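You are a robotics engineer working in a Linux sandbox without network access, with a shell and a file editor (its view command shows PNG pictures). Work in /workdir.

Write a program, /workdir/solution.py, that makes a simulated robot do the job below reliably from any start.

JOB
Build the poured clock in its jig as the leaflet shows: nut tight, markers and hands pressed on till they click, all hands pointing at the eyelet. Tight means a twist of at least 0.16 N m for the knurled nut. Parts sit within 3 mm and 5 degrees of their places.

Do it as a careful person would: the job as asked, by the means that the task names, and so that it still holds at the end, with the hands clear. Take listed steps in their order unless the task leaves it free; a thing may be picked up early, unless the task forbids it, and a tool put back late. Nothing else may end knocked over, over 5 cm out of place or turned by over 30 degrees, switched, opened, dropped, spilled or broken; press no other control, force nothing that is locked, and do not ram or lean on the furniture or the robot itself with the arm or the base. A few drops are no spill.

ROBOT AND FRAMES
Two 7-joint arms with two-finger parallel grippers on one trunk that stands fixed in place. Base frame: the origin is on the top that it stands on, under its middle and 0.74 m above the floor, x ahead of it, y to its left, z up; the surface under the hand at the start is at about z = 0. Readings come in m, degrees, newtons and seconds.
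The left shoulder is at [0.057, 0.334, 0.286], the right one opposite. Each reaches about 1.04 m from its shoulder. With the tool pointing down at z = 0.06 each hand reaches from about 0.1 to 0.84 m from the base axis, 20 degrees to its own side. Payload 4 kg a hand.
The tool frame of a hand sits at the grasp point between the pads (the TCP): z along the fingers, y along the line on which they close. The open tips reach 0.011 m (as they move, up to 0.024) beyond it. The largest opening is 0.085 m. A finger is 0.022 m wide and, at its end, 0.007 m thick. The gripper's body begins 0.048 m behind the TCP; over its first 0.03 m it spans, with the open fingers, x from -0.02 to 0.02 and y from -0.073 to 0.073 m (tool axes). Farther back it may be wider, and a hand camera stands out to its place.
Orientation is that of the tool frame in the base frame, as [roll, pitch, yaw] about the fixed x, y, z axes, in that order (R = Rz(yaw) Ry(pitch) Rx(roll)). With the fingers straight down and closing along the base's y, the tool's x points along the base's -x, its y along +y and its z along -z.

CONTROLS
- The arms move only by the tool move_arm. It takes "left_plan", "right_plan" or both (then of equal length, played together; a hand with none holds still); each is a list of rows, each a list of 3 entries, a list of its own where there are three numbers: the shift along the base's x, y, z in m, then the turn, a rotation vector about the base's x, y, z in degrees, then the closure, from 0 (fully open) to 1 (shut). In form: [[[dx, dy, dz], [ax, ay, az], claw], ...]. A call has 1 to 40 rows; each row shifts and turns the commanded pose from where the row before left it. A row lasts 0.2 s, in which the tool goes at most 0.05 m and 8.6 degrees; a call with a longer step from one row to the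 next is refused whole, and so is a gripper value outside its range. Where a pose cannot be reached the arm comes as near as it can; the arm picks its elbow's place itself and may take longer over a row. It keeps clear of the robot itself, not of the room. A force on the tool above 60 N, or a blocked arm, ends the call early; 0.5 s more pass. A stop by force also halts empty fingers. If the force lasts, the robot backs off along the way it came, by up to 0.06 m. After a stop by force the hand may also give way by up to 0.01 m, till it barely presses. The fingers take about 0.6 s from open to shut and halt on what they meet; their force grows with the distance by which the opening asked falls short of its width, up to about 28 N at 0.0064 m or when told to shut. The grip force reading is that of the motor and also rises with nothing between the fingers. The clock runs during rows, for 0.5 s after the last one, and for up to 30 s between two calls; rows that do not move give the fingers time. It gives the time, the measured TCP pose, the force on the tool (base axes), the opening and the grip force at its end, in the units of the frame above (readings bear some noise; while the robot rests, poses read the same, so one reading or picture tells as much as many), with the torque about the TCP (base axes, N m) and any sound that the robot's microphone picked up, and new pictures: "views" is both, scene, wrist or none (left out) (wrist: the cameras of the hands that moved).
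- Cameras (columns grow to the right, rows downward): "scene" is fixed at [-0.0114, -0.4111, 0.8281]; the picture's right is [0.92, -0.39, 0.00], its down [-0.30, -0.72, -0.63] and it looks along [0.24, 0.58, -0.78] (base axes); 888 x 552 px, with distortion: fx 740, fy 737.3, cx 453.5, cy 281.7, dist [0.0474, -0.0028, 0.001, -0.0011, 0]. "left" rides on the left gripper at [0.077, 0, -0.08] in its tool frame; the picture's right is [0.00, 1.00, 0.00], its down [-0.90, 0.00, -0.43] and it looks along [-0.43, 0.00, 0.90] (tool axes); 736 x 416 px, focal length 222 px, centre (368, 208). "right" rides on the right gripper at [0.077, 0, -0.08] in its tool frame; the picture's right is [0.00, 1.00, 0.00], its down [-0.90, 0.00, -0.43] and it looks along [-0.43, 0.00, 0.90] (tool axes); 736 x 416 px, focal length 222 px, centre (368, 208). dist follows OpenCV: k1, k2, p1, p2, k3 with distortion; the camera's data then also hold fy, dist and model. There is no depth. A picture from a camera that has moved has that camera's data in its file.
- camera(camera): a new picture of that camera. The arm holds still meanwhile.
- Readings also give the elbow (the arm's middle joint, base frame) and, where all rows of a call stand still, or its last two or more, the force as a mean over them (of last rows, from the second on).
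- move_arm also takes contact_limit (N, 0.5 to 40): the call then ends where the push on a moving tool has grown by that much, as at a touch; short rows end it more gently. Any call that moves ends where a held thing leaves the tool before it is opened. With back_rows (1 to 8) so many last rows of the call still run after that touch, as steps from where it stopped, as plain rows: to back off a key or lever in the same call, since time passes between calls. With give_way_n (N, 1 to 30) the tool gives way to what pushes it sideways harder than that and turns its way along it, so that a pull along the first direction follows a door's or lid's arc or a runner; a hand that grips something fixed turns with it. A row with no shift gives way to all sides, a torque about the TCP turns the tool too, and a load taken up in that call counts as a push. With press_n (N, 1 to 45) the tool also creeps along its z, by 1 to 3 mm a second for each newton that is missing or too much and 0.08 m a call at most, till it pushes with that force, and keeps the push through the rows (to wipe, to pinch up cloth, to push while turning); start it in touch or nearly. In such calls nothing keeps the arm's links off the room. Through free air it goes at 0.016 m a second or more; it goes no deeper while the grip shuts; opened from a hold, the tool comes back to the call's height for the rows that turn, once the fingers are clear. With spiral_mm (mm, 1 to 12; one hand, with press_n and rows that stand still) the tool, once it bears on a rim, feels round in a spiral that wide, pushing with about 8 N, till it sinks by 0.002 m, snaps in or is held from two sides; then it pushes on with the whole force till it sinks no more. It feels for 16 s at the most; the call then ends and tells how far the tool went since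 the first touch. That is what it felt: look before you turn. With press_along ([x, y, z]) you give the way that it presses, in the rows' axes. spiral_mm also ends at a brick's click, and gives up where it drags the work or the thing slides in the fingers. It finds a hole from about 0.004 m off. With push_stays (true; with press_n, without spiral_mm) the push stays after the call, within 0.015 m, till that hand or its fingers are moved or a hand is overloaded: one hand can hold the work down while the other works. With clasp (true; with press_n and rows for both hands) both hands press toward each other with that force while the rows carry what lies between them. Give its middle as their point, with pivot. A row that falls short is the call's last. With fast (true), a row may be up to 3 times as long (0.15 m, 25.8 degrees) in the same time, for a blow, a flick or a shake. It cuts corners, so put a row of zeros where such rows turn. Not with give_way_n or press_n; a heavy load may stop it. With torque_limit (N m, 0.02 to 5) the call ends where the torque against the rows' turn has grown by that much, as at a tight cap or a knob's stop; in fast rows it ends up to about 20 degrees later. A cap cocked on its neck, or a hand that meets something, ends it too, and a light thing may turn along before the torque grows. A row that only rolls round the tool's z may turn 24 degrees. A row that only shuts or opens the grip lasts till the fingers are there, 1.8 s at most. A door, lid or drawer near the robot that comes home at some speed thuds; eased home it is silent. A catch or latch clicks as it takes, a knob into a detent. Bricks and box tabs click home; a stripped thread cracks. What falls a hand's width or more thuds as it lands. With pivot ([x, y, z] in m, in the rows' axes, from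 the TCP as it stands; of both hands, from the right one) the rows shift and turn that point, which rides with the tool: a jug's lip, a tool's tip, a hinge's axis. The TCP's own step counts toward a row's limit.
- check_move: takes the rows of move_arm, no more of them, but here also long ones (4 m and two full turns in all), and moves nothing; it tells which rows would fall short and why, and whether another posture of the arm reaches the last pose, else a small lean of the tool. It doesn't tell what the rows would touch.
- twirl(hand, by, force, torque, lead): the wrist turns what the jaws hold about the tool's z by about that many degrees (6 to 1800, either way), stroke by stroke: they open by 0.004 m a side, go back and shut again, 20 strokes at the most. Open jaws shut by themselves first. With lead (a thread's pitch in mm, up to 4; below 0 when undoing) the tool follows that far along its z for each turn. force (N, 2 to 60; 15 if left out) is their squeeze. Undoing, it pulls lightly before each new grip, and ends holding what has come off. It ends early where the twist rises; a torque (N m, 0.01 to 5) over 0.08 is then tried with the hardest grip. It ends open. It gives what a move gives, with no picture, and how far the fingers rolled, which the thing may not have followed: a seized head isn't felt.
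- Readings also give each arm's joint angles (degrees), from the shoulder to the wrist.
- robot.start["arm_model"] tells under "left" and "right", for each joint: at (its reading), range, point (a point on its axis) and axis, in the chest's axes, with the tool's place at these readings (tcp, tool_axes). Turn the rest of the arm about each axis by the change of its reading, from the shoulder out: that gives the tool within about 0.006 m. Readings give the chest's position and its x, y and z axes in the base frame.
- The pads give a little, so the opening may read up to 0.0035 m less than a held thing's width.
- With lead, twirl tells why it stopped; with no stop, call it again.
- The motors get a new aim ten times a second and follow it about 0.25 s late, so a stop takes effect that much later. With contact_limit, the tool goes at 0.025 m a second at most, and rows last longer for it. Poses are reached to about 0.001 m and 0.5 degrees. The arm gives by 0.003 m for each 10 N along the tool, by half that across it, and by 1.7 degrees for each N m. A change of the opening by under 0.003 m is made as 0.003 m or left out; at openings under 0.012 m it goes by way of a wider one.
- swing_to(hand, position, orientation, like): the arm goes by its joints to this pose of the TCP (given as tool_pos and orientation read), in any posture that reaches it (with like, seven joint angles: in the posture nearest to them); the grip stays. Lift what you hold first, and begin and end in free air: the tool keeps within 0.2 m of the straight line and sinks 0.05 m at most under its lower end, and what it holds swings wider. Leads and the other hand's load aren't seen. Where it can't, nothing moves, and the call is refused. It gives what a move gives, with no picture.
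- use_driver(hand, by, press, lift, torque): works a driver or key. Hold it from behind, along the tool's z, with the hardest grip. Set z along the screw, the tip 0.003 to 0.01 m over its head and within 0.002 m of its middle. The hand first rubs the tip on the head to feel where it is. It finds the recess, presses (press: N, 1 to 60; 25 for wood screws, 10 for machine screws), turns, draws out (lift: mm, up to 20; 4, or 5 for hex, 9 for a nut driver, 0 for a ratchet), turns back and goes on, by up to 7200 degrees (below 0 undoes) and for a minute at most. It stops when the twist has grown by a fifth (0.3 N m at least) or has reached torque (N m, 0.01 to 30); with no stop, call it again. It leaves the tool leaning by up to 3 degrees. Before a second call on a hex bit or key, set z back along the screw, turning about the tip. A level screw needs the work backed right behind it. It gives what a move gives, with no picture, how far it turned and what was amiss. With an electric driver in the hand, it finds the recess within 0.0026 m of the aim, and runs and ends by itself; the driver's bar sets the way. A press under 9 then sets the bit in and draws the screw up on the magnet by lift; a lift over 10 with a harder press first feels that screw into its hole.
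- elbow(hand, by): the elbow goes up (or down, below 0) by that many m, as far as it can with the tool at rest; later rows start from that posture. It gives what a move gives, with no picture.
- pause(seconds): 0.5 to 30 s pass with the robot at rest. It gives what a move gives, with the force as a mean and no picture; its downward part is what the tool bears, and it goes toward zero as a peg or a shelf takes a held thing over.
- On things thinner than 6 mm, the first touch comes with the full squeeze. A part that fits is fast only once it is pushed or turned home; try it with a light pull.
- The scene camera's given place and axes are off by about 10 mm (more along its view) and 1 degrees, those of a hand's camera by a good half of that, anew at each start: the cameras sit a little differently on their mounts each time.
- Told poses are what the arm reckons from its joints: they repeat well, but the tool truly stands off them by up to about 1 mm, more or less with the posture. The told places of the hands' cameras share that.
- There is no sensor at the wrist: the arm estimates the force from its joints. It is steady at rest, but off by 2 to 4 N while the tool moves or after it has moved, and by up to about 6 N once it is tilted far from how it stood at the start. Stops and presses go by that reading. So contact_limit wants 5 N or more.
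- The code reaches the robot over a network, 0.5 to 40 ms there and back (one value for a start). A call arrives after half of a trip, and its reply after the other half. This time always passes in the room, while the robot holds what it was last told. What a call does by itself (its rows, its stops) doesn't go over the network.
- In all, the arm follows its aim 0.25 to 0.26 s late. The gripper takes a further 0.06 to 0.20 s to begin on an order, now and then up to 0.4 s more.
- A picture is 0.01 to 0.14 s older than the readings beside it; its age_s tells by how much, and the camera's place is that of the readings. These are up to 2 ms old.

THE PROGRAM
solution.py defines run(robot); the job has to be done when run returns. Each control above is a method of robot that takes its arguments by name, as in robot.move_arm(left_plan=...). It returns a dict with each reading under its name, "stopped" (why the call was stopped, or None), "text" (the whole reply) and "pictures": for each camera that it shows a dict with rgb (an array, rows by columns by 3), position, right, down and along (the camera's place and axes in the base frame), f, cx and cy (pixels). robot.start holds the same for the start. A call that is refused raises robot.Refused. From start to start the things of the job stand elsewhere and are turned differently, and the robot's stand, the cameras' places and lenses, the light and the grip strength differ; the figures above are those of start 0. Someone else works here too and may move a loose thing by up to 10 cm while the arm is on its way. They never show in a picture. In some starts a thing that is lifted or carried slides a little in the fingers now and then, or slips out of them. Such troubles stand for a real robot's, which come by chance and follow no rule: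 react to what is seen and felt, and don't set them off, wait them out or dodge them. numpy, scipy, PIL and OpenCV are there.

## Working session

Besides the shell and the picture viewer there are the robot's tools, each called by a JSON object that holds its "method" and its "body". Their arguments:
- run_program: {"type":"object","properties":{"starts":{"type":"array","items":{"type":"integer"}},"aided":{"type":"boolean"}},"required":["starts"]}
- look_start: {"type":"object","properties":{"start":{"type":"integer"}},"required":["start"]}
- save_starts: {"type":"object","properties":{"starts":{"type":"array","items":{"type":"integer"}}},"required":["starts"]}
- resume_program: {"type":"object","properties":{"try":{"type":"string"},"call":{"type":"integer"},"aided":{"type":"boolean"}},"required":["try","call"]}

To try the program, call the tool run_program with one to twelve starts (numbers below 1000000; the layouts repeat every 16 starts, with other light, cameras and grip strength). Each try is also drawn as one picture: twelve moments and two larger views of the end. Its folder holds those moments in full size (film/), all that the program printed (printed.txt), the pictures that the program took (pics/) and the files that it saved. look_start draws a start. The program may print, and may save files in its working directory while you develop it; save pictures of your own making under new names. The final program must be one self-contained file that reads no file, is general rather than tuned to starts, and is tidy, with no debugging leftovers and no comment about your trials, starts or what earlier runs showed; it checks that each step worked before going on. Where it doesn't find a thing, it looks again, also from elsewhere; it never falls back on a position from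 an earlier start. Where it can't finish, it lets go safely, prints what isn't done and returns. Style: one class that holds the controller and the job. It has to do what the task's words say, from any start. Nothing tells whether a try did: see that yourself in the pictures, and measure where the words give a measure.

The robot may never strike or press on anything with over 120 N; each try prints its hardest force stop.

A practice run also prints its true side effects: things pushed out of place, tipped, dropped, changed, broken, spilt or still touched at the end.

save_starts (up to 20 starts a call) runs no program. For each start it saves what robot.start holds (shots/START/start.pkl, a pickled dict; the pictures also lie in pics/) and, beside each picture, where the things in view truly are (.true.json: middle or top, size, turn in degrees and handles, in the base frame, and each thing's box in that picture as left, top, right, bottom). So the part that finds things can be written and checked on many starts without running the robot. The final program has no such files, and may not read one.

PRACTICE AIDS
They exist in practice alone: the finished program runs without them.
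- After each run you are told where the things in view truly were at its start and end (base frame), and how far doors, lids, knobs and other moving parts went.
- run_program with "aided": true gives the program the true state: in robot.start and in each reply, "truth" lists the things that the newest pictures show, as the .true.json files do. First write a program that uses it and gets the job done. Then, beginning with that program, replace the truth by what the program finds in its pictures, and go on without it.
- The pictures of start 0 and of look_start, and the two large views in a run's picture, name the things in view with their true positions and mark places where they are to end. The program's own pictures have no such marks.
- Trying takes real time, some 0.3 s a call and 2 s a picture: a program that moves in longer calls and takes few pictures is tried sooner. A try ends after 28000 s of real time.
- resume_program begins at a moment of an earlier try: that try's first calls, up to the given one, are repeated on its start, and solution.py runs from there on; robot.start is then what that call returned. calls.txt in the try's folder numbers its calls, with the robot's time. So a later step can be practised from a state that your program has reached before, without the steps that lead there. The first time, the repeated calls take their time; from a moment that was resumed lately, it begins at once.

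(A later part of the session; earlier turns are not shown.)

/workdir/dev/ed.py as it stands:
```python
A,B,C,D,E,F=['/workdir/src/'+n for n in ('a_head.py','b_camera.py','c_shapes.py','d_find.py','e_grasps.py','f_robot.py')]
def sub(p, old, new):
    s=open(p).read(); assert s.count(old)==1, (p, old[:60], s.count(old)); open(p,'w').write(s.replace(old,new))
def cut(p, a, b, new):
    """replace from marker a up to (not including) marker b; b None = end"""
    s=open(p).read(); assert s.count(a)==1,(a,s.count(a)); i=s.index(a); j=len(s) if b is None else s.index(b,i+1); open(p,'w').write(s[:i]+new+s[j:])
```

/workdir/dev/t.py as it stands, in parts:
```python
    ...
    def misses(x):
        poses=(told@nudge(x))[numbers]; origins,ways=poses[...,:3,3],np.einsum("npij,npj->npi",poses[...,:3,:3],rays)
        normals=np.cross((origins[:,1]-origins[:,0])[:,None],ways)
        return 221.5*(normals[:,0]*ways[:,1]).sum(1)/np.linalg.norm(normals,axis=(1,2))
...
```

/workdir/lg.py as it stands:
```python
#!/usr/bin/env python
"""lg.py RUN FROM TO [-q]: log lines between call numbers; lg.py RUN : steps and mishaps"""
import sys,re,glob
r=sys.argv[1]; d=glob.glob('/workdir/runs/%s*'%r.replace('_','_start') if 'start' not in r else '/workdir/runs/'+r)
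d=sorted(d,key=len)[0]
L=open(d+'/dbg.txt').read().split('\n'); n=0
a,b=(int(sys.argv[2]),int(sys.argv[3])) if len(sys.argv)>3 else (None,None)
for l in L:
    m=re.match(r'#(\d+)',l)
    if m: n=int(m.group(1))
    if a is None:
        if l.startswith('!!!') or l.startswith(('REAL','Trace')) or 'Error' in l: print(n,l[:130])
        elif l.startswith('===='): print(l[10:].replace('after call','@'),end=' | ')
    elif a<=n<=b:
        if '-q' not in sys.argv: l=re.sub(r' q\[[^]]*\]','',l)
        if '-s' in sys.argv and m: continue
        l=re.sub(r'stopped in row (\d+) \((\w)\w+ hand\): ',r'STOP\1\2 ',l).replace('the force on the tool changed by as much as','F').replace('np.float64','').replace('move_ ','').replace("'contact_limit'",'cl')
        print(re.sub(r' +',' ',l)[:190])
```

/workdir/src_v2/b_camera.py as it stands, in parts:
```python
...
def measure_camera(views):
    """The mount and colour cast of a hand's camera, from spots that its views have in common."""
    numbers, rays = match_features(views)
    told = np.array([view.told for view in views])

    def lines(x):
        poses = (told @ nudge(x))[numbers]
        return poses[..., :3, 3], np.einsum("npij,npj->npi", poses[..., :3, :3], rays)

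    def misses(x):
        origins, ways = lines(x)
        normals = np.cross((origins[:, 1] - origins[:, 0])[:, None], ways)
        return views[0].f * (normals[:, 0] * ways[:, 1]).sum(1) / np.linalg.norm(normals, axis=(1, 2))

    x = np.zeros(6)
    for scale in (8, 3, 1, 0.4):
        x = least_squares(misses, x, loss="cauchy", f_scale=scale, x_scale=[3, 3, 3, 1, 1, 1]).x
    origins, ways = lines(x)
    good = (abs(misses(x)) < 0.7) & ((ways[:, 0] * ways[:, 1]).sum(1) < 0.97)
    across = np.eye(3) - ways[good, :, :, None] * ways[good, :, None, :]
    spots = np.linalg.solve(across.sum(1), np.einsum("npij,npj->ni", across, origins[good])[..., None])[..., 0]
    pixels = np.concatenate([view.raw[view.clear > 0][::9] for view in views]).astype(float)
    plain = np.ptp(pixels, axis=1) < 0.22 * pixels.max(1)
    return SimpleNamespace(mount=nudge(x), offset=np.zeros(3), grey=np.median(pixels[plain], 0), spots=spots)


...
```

```bash
cd /workdir && cat > dev/e.py <<'EOF'
exec(open('/workdir/dev/ed.py').read())
sub(B,'''    x = np.zeros(6)
    for scale in (8, 3, 1, 0.4):
        x = least_squares(misses, x, loss="cauchy", f_scale=scale, x_scale=[3, 3, 3, 1, 1, 1]).x
''','''    x, spread = np.zeros(6), np.array([12, 12, 16, 0.8, 0.8, 0.8])
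    for scale in (6, 3, 1.5, 0.6):
        x = least_squares(lambda x: np.r_[np.arctan(misses(x) / scale), x / spread], x, x_scale=spread, max_nfev=30).x
''')
EOF
python dev/e.py; for s in 22 24 27; do ./lg.py 028_$s | cut -c1-600 | head -3; done; grep -n -m1 -B14 "out of reach" runs/028_start22/dbg.txt | cut -c1-260; grep -n -m1 -B14 "out of reach" runs/028_start24/dbg.txt | cut -c1-260
```

```text
0 finding the kit @ 0 t=0 | 1 clearing round the jig @ 95 t=128 | 2 movement @ 95 t=128 | 3 rubber washer @ 125 t=168 | 4 face @ 142 t=195 | 5 steel washer @ 164 t=227 | 6 nut @ 181 t=254 | 7 tightening the nut @ 196 t=275 | 8 marker 12 @ 292 t=460 | 9 marker 3 @ 313 t=491 | 10 marker 6 @ 331 t=518 | 366 !!! Trying again: a place is out of reach.
395 !!! Trying again: a place is out of reach.
424 !!! Trying again: a place is out of reach.
0 finding the kit @ 0 t=0 | 1 clearing round the jig @ 96 t=125 | 2 movement @ 96 t=125 | 3 rubber washer @ 111 t=145 | 4 face @ 126 t=166 | 5 steel washer @ 148 t=201 | 6 nut @ 175 t=241 | 7 tightening the nut @ 190 t=263 | 8 marker 12 @ 290 t=449 | 9 marker 3 @ 332 t=520 | 10 marker 6 @ 351 t=551 | 11 marker 9 @ 367 t=575 | 399 !!! Trying again: a place is out of reach.
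433 !!! Trying again: a place is out of reach.
466 !!! Trying again: a place is out of reach.
0 finding the kit @ 0 t=0 | 1 clearing round the jig @ 96 t=116 | 2 movement @ 109 t=137 | 3 rubber washer @ 124 t=159 | 4 face @ 139 t=180 | 5 steel washer @ 159 t=209 | 6 nut @ 176 t=234 | 7 tightening the nut @ 208 t=282 | 8 marker 12 @ 303 t=462 | 9 marker 3 @ 319 t=484 | 10 marker 6 @ 335 t=509 | 11 marker 9 @ 353 t=538 | 370 !!! Trying again: the fingers missed the large marker.
403 !!! Trying again: a place is out of reach.
436 !!! Trying again: a place is out of reach.
421-#356 cam r
422-#358 t556 move_ r [ 460.6 -300.2  139.7] [-180    0 -116] w85.2 F[-1.   1.2  0.2] q[ -28   33  -47  108   31   52 -150]  
423-  * over right  [ 460. -300.  140.] h64 lean0 cost0.6
424-#359 cam r
425-  * seek large marker [ 460.6 -304.1   10. ] ax[-0.  0.  1.] yaw0.1 q0.59 TRUE [ 461. -303.    8.] tilt0 yaw-107.0
426-#361 t570 move_ r [ 460.2 -303.7   91.5] [-180    0 -105] w23.1 F[-0.9  0.6  0.6] q[ -27   39  -45  112   38   46 -145]  
427-  * over right mount [ 460.6 -304.1   31.7] h75 lean0 cost0.2
428-#362 cam r
429-  * confirm large marker [ 460.6 -304.1   10. ] ax[-0.  0.  1.] yaw0.1 q0.59 -> (array([-0.5, -0. , -0. ]), np.float64(0.49)) TRUE [ 461. -303.    8.] tilt0 yaw-107.0
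430-#363 t571 move_ r [ 459.6 -304.4   52.9] [ 180    0 -105] w23.1 F[0.8 0.2 0.8] q[ -24   42  -40  113   42   40 -148]  
431-#364 t573 move_ r [ 460.  -304.1   31.4] [-180    0 -105] w23.1 F[0.2 0.7 2.4] q[ -22   45  -38  114   46   37 -151] {'contact_limit': 6} 
432-#365 t574 move_ r [ 460.  -304.3   31.5] [-180    0 -105] w15.9 F[0.3 0.5 2.7] q[ -22   45  -38  114   46   37 -151]  
433-#366 t576 move_ r [ 459.9 -304.    91.3] [-180    0 -105] w15.9 F[-1.6  0.8 -0.7] q[ -27   39  -46  112   39   46 -145]  
434-  * picked large marker mount w15.9 force 41.5
435:!!! Trying again: a place is out of reach.
458-#386 check left hand would fall short: row 9, 10 (row 9: the arm would meet the other arm; short by 0.007 m and 0.0 degrees; no clear posture reaches the last pose from here; it does with the tool turned by [-8.0, 13.0, 0.0] degrees about th
459-#387 check left hand would fall short: row 18, 19, 20, 21, 22, 23, 24, 25 (row 18: joint 7 at its end (1 is at the shoulder); short by 0.01 m and 10.0 degrees; no clear posture reaches the last pose from here; it does with the tool turned by
460-#388 t581 move_ l [241.7  -1.8 219.2] [180   0 -29] w24.5 F[ 0.3 -1.  -0.8] q[ 52  16 -11 106   4  58 -36]  
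461-#389 swing_to REFUSED it found no way there; nothing moved
462-#390 swing_to REFUSED it found no way there; nothing moved
463-#391 swing_to REFUSED it found no way there; nothing moved
464-#392 t582 move_ l [241.9  -1.4 218.8] [-180    0  -29] w24.5 F[ 0.4 -0.7 -0.6] q[ 52  16 -11 106   4  58 -36]  
465-#393 swing_to REFUSED it found no way there; nothing moved
466-#394 swing_to REFUSED it found no way there; nothing moved
467-#395 swing_to REFUSED it found no way there; nothing moved
468-#396 t584 move_ l [241.9  -1.4 218.9] [-180    0  -29] w24.5 F[ 0.4 -0.7 -0.6] q[ 52  16 -11 106   4  58 -36]  
469-#397 swing_to REFUSED it found no way there; nothing moved
470-#398 swing_to REFUSED it found no way there; nothing moved
471-#399 swing_to REFUSED it found no way there; nothing moved
472:!!! Trying again: a place is out of reach.
```

```bash
cd /workdir && ./lg.py 028_24 366 388 -q | cut -c1-330 | sed 's/hand would fall short//; s/no clear posture reaches the last pose/NCP/' ; grep -E "^#3(6[89]|7[0-9]|8[0-7]) check" runs/028_start24/dbg.txt | sed 's/hand would fall short//; s/no clear posture reaches the last pose/NCP/' | cut -c1-200 | head -0; ./lg.py 028_27 353 392 -q | sed 's/hand would fall short//; s/no clear posture reaches the last pose/NCP/' | cut -c1-150
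```

```text
#366 t573 l [242. -1.6 78.9] [-180 0 -29] w24.5 F[ 1.4 -0.1 -1. ] q[ 55 30 -8 117 8 33 -40] 
#367 t575 l [242.2 -1.2 139.5] [180 0 -29] w24.5 F[-0.9 0.1 -1.1] q[ 54 23 -10 114 6 44 -38] 
==== step 11 marker 9 after call 367 t=575
#368 check left : row 10 (row 10: the arm would meet the other arm; short by 0.034 m and 1.0 degrees; NCP from here; it does with the 
#369 check left : row 18, 19, 20, 21, 22, 23, 24, 25 (row 18: joint 7 at its end (1 is at the shoulder); short by 0.01 m and 10.0 degrees; no clear posture reaches the l
#370 check left : row 9, 10 (row 9: the arm would meet the other arm; short by 0.008 m and 1.0 degrees; NCP from here; it does with th
#371 check left : row 18, 19, 20, 21, 22, 23 (row 18: joint 7 at its end (1 is at the shoulder); short by 0.015 m and 15.0 degrees; no clear posture reaches the last pos
#372 check left : row 9, 10 (row 9: the arm would meet the other arm; short by 0.009 m and 1.0 degrees; NCP from here; it does with th
#373 check left : row 18, 19, 20, 21, 22, 23, 24 (row 18: joint 7 at its end (1 is at the shoulder); short by 0.013 m and 13.0 degrees; no clear posture reaches the last
#374 check left : row 9, 10, 11, 12, 14, 15 (row 9: the arm would meet the robot's body; short by 0.015 m and 1.0 degrees; NCP from he
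#375 check left : row 12, 13, 14, 15, 16, 17, 18, 19, 20, 21, 22, 23, 24, 25 (row 12: the arm would meet the robot's body; short by 0.014 m and 14.0 degrees; no clear po
#376 check left : row 9, 10 (row 9: the arm would meet the other arm; short by 0.008 m and 2.0 degrees; NCP from here; it does with th
#377 check left : row 17, 18, 19, 20, 21 (row 17: joint 7 at its end (1 is at the shoulder); short by 0.004 m and 3.0 degrees; NCP fro
#378 check left : row 11, 12, 13, 14 (row 11: the arm would meet the other arm; short by 0.015 m and 5.0 degrees; NCP from here; it do
#379 check left : row 21, 22, 23, 24, 25, 26, 27, 28, 29, 30, 31, 32 (row 21: the arm would meet the robot's body; short by 0.009 m and 7.0 degrees; no clear posture rea
#380 check left : row 19, 20, 21, 22, 23, 24, 25 (row 19: the arm would meet the other arm; short by 0.012 m and 7.0 degrees; NCP from
#381 check left : row 18, 19, 20, 21, 22, 23, 25, 26 (row 18: the arm would meet the robot's body; short by 0.004 m and 2.0 degrees; no clear posture reaches the last po
#382 check left : row 10, 15 (row 10: the arm would meet the other arm; short by 0.027 m and 0.0 degrees; NCP from here; it does with 
#383 check left : row 11, 12, 13, 14, 15, 16, 17, 18, 19, 20, 21, 22, 23, 24, 25 (row 11: the arm would meet the robot's body; short by 0.008 m and 8.0 degrees; no clear
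#384 check left : row 9, 10 (row 9: the arm would meet the other arm; short by 0.004 m and 1.0 degrees; NCP from here; it does with th
#385 check left : row 18, 19, 20, 21, 22 (row 18: joint 7 at its end (1 is at the shoulder); short by 0.018 m and 16.0 degrees; NCP fr
#386 check left : row 9, 10 (row 9: the arm would meet the other arm; short by 0.007 m and 0.0 degrees; NCP from here; it does with th
#387 check left : row 18, 19, 20, 21, 22, 23, 24, 25 (row 18: joint 7 at its end (1 is at the shoulder); short by 0.01 m and 10.0 degrees; no clear posture reaches the l
#388 t581 l [241.7 -1.8 219.2] [180 0 -29] w24.5 F[ 0.3 -1. -0.8] q[ 52 16 -11 106 4 58 -36] 
#353 t538 l [243.1 -52.2 139.6] [180 0 1] w25.2 F[ 1.7 -0.8 1.3] q[ 67 27 4 105 -3 48 -63] 
==== step 11 marker 9 after call 353 t=538
#354 check left : row 7 (row 7: the arm would meet the other arm; short by 0.015 m and 2.0 degrees; NCP from here; it does with the to
#355 check left : row 20, 21, 22, 23, 24 (row 20: joint 7 at its end (1 is at the shoulder); short by 0.004 m and 5.0 degrees; NCP fro
#356 check left : row 7 (row 7: the arm would meet the other arm; short by 0.01 m and 1.0 degrees; NCP from here; it does with the too
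#357 check left : row 20, 21, 22, 23, 24, 25 (row 20: joint 7 at its end (1 is at the shoulder); short by 0.002 m and 3.0 degrees; NCP
#358 check left : row 7 (row 7: the arm would meet the other arm; short by 0.006 m and 0.0 degrees; NCP from here; it does with the to
#359 check left : row 20, 21, 22, 23, 24, 25 (row 20: joint 7 at its end (1 is at the shoulder); short by 0.002 m and 3.0 degrees; NCP
#360 check left : row 7 (row 7: the arm would meet the other arm; short by 0.011 m and 1.0 degrees; NCP from here; it does with the to
#361 check left : row 20, 21, 22, 23, 24 (row 20: joint 7 at its end (1 is at the shoulder); short by 0.004 m and 6.0 degrees; NCP fro
#362 check left : row 8 (row 8: the arm would meet the other arm; short by 0.015 m and 4.0 degrees; NCP from here; it does with the to
#363 check left : row 19, 20, 21, 22 (row 19: the arm would meet the other arm; short by 0.009 m and 12.0 degrees; NCP from here; it d
#365 t543 l [ 133.5 -256.8 91.1] [180 0 0] w22.4 F[ 1.4 0.8 -1. ] q[ 84 49 3 71 -3 60 -81] 
 * over left mount [ 133.2 -256.9 31.7] h-180 lean0 cost0.8
#366 cam l
 * confirm large marker [ 127.2 -256.9 10. ] ax[-0. 0. 1.] yaw0.0 q0.55 -> (array([ 0.9, -0.5, -0. ]), (0.56)) TRUE [ 127. -256. 8.] tilt0 yaw-7.0
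#367 t546 l [ 135. -256.9 53.1] [180 0 0] w22.4 F[ 1.1 -0.1 1.6] q[ 97 54 29 73 -28 59 -64] 
#368 t547 l [ 134.8 -256.9 52.2] [180 0 0] w22.4 F[ 1.2 -0.1 2.2] q[ 97 55 29 73 -28 59 -64] {cl: 6} 
#369 t549 l [ 134.8 -256.9 52.2] [180 0 0] w0.0 F[ 1.2 -0.1 2. ] q[ 97 55 29 73 -28 59 -64] 
#370 t550 l [ 134.8 -256.9 52.1] [180 0 0] w22.8 F[ 1.1 -0.2 2. ] q[ 97 55 29 73 -28 59 -64] 
!!! Trying again: the fingers missed the large marker.
#371 t551 l [ 134.9 -257.2 102.9] [180 0 0] w22.8 F[ 0.1 -0.4 -0.2] q[ 97 51 30 71 -25 64 -66] 
#372 check left : row 2, 3, 4, 5, 6, 7, 8, 9 (row 2: the arm would meet the other arm; short by 0.0 m and 4.0 degrees; NCP from here; 
#373 check left : row 1, 2, 3, 4, 5, 6, 7, 8, 9, 10, 11, 12, 13, 14, 15, 16, 17, 18, 19, 20, 21, 22 (row 1: the arm would meet the robot's body; short
#374 check left : row 3, 4, 5, 6, 7, 8, 9, 10, 11, 12, 13, 14, 15, 17, 18 (row 3: the arm would meet the robot's body; short by 0.0 m and 7.0 degrees;
#375 check left : row 2, 3, 4, 5, 6, 7, 8, 9, 10, 11, 12, 13, 14, 15, 16, 17, 18, 19, 20, 21, 22, 23, 24, 25, 26, 27, 28, 29, 30, 31, 32, 33, 34, 35 (
#376 check left : row 2, 3, 4, 5 (row 2: the arm would meet the other arm; short by 0.001 m and 4.0 degrees; NCP from here; it does wi
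#377 check left : row 1, 2, 3, 4, 5, 6, 7, 8, 9, 10, 11, 12, 13, 14, 15, 16, 17, 18, 19, 20, 21, 22, 23, 24 (row 1: the arm would meet the robot's bod
#378 check left : row 2, 3, 4, 5, 6, 7 (row 2: the arm would meet the other arm; short by 0.001 m and 4.0 degrees; NCP from here; it d
#379 check left : row 1, 2, 3, 4, 5, 6, 7, 8, 9, 10, 11, 12, 13, 14, 15, 16, 17, 18, 19, 20, 21, 22, 23 (row 1: the arm would meet the robot's body; s
#380 check left : row 2, 3, 4, 5, 6, 7 (row 2: the arm would meet the other arm; short by 0.0 m and 3.0 degrees; NCP from here; it doe
#381 check left : row 1, 2, 3, 4, 5, 6, 7, 8, 9, 10, 11, 12, 13, 14, 15, 16, 17, 18, 19, 20, 21, 22, 23 (row 1: the arm would meet the robot's body; s
#382 check left : row 2, 3, 4, 5, 6, 7, 8, 9 (row 2: the arm would meet the other arm; short by 0.0 m and 3.0 degrees; NCP from here; 
#383 check left : row 1, 2, 3, 4, 5, 6, 7, 8, 9, 10, 11, 12, 13, 14, 15, 16, 17, 18, 19, 20, 21, 22 (row 1: the arm would meet the robot's body; short
#384 check left : row 2, 3, 4, 5, 6, 7, 8, 9, 10, 11 (row 2: the arm would meet the other arm; short by 0.0 m and 4.0 degrees; NCP fro
#385 check left : row 1, 2, 3, 4, 5, 6, 7, 8, 9, 10, 11, 12, 13, 14, 15, 16, 17, 18, 19, 20, 21 (row 1: the arm would meet the robot's body; short by 
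#386 check left : row 2, 3, 4, 5, 6, 7, 8, 9, 10, 11 (row 2: the arm would meet the other arm; short by 0.0 m and 3.0 degrees; NCP fro
#387 check left : row 1, 2, 3, 4, 5, 6, 7, 8, 9, 10, 11, 12, 13, 14, 15, 16, 17, 18, 19, 20, 21 (row 1: the arm would meet the robot's body; short by 
#388 check left : row 2, 3, 4, 5 (row 2: the arm would meet the other arm; short by 0.0 m and 3.0 degrees; NCP from here; it does with
#389 check left : row 1, 2, 3, 4, 5, 6, 7, 8, 9, 10, 11, 12, 13, 14, 15, 16, 17, 18, 19, 20, 21, 22, 23, 24 (row 1: the arm would meet the robot's bod
#390 check left : row 2, 3, 4, 5, 6, 7, 8, 9, 10, 11, 12, 13 (row 2: the arm would meet the other arm; short by 0.0 m and 4.0 degrees; no clear postur
#391 check left : row 2, 3, 4, 5, 6, 7, 8, 9, 10, 11, 12, 13, 14, 15, 16, 17, 18, 19, 20, 21, 22, 23, 24, 25, 26, 27, 28, 29, 30, 31, 32, 33, 34, 35, 
#392 t558 l [ 135.1 -257.3 180.1] [180 0 0] w22.8 F[ 0.6 -0.7 1.5] q[ 97 46 31 65 -23 74 -68] 
```

```bash
cd /workdir && ./lg.py 028_26 | cut -c1-400; n=$(grep -n "nut binds" runs/028_start26/dbg.txt | cut -d: -f1); sed -n "$((n-22)),$((n+26))p" runs/028_start26/dbg.txt | sed -E 's/ q\[[^]]*\]//; s/ +/ /g; s/stopped in row/STOP/' | cut -c1-150
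```

```text
0 finding the kit @ 0 t=0 | 1 clearing round the jig @ 99 t=119 | 2 movement @ 112 t=172 | 3 rubber washer @ 127 t=226 | 4 face @ 142 t=248 | 5 steel washer @ 162 t=276 | 6 nut @ 179 t=303 | 7 tightening the nut @ 209 t=346 | 228 !!! Trying again: the nut binds before it is down.
8 marker 12 @ 319 t=540 | 326 !!! Trying again: the fingers missed the large marker.
9 marker 3 @ 369 t=614 | 10 marker 6 @ 385 t=634 | 11 marker 9 @ 401 t=656 | 421 !!! Trying again: the large marker does not click.
459 !!! Trying again: the large marker does not click.
12 marker 1 @ 497 t=804 | 13 marker 2 @ 513 t=825 | 14 marker 4 @ 529 t=846 | 15 marker 5 @ 545 t=866 | 16 marker 7 @ 561 t=886 | 17 marker 8 @ 577 t=907 | 18 marker 10 @ 595 t=933 | 19 marker 11 @ 628 t=982 | 20 hour hand @ 668 t=1054 | 684 !!! Trying again: the hour hand does not click.
21 minute hand @ 707 t=1113 | 22 second hand @ 728 t=1140 | 744 !!! The clock is built.
746 REAL 2167 s, cpu 130 s, 105 pics
 * seated nut [314.8 -51. 60. ] ax[-0. 0. 1.] yaw0.8 q0.78 
==== step 7 tightening the nut after call 209 t=346
#211 t351 move_ r [314.7 -50.5 126.2] [180 0 123] w32.0 F[ 1.3 -1. 0.1] 
 * over right [315.8 -50.3 80.6] h-57 lean0 cost0.4
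#212 t353 move_ r [316. -51. 80.1] [180 0 122] w32.0 F[-0.4 -1.8 -0.4] {'contact_limit': 8} 
#213 t354 move_ r [316. -50.9 80.6] [-180 0 122] w22.9 F[ 1.3 -1. 0.6] 
#214 t355 move_ r [316. -50.9 80.5] [-180 0 122] w22.9 F[ 1. -1.2 2.3] 
#215 t357 move_ r [315.8 -51.3 80.5] [-180 0 99] w22.9 F[0.5 0.1 1.7] {'torque_limit': 0.2} ['STOP 3 (right hand): the torque grew by the amount asked
#216 t358 move_ r [315.8 -51.3 80.5] [-180 0 99] w31.7 F[ 0.8 -0.2 1.2] 
#217 t359 move_ r [316.2 -50.4 80.5] [-180 0 99] w31.7 F[ 2.1 -1.4 -0.2] 
#218 t360 move_ r [316.1 -50.4 80.4] [180 0 129] w31.7 F[ 1.3 0.2 -0.5] 
#219 t361 move_ r [315.8 -50.4 80.2] [180 0 129] w22.9 F[ 1.1 0. -0.3] 
#220 t362 move_ r [315.8 -50.4 80.2] [180 0 129] w22.9 F[ 1.1 0. -0.5] 
#221 t363 move_ r [315.7 -50.3 80.1] [-180 0 121] w22.9 F[ 0.1 -1.5 -1.3] {'torque_limit': 0.2} ['STOP 3 (right hand): the torque grew by the amount a
#222 t364 move_ r [316. -50.5 80.1] [-180 0 121] w31.7 F[ 1.2 -1.8 -1.8] 
#223 t365 move_ r [315.9 -50.4 80.1] [-180 0 121] w31.7 F[ 1.1 -1.8 -1.8] 
#224 t366 move_ r [315.9 -50.4 80.1] [-180 0 121] w31.7 F[ 1.2 -1.8 -1.8] 
#225 t367 move_ r [315.8 -49.9 96.7] [180 0 121] w31.7 F[ 1.1 -0.2 -0.6] 
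#226 t368 move_ r [315.7 -49.7 96.3] [180 0 121] w14.8 F[ 1. -0.2 -0.6] 
#227 t370 move_ r [315.8 -49.9 92.6] [180 0 121] w14.8 F[ 0.4 -0.4 0.9] {'contact_limit': 6.0} ['STOP 4 (right hand): the force on the tool changed by
 * short 5.8 () False
#228 t371 move_ r [315.8 -50. 152.9] [180 0 121] w14.8 F[ 1.3 -0.8 -0.4] 
!!! Trying again: the nut binds before it is down.
#229 t373 move_ r [314.9 -49.9 202.8] [180 0 121] w14.8 F[ 1.2 -0.6 -1.1] 
#231 t374 move_ r [316.5 -50.3 125.2] [-180 0 122] w31.7 F[ 2.6 -1.1 -0.8] 
 * over right [315.8 -50.3 80.6] h-57 lean0 cost0.0
#232 t377 move_ r [316.3 -50.7 80.5] [-180 0 122] w31.7 F[1.4 0.3 0.5] {'contact_limit': 8} 
#233 t378 move_ r [316.2 -50.8 80.3] [-180 0 122] w22.3 F[1.2 0.3 0.8] 
#234 t379 move_ r [316.2 -50.8 80.3] [-180 0 122] w22.3 F[ 0.9 -0.1 3. ] 
#235 t383 move_ r [315.1 -50.3 80.1] [-180 0 -28] w22.3 F[-0.8 1.1 0.2] {'torque_limit': 0.2} 
#236 t384 move_ r [315.9 -50.6 78.9] [-180 0 -28] w31.7 F[ 1.6 -0.1 -0.8] 
#237 t385 move_ r [316. -50.1 80.6] [-180 0 -28] w31.7 F[ 1.2 -1.7 0.5] 
#238 t387 move_ r [316.3 -50.2 80.1] [180 0 123] w31.7 F[ 1.2 -0.1 0.2] 
#239 t389 move_ r [315.8 -50.2 80.7] [-180 0 123] w22.3 F[-0.3 -0.1 0.2] 
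#240 t390 move_ r [315.7 -50.2 80.6] [180 0 123] w22.3 F[ 0.4 -0.2 3. ] 
#241 t394 move_ r [315.6 -49.9 80.1] [-180 0 -28] w22.3 F[-0.6 -0.6 4.1] {'torque_limit': 0.2} 
#242 t395 move_ r [316.8 -50.3 78.8] [-180 0 -28] w31.7 F[ 0.1 -1.6 1.4] 
#243 t396 move_ r [316.5 -50.7 80.6] [-180 0 -28] w31.7 F[0.8 0.7 0.3] 
#244 t398 move_ r [316.7 -50.6 80.3] [-180 0 122] w31.7 F[ 1.2 0.1 -0.3] 
#245 t400 move_ r [316.4 -50.7 80.3] [-180 0 122] w22.3 F[1.5 0.3 0.1] 
#246 t401 move_ r [316.4 -50.7 80.2] [-180 0 122] w22.3 F[ 1.3 -0.1 2.6] 
#247 t404 move_ r [315.4 -50. 79.8] [-180 0 -28] w22.3 F[-0.2 1.1 0.3] {'torque_limit': 0.2} 
#248 t406 move_ r [316.2 -49.8 79.7] [-180 0 -28] w31.7 F[ 3. -0.5 -0.4] 
#249 t406 move_ r [316.1 -49.9 79.7] [-180 0 -28] w31.7 F[ 3. -0.5 -0.4] 
#250 t409 move_ r [316. -50.5 80.7] [-180 0 123] w31.7 F[-0.4 0.7 0.3] 
#251 t411 move_ r [315.8 -50.5 80.7] [-180 0 123] w22.3 F[0. 0.7 0.3] 
#252 t414 move_ r [315.7 -50.7 80.4] [-180 0 -28] w22.3 F[-1.6 -0.1 0.5] {'torque_limit': 0.2} 
#253 t415 move_ r [316.2 -50. 80.3] [-180 0 -28] w31.7 F[ 1.2 -0.8 0.7] 
#254 t416 move_ r [316.2 -50. 80.4] [-180 0 -28] w31.7 F[ 1.3 -0.8 0.7] 
```

```bash
cd /workdir && ls && wc -l src/*.py && cat mk.sh
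```

```text
__pycache__
dev
inv.sh
lg.py
mk.sh
pics
runs
shots
solution.py
src
src_v1
src_v2
start0
tl.py
v
  167 src/a_head.py
  150 src/b_camera.py
  141 src/c_shapes.py
  230 src/d_find.py
   59 src/e_grasps.py
  675 src/f_robot.py
 1422 total
#!/bin/bash
# dev build; ./mk.sh final -> production; ./mk.sh FILE -> dev build plus an experiment file
cd /workdir
if [ "$1" = final ]; then cat src/*.py > solution.py; printf '\n\ndef run(robot):\n    ClockBuilder(robot).run()\n' >> solution.py
else cat src/*.py dev/main.py $1 dev/harness.py > solution.py; fi
python -m py_compile solution.py && wc -l solution.py
```

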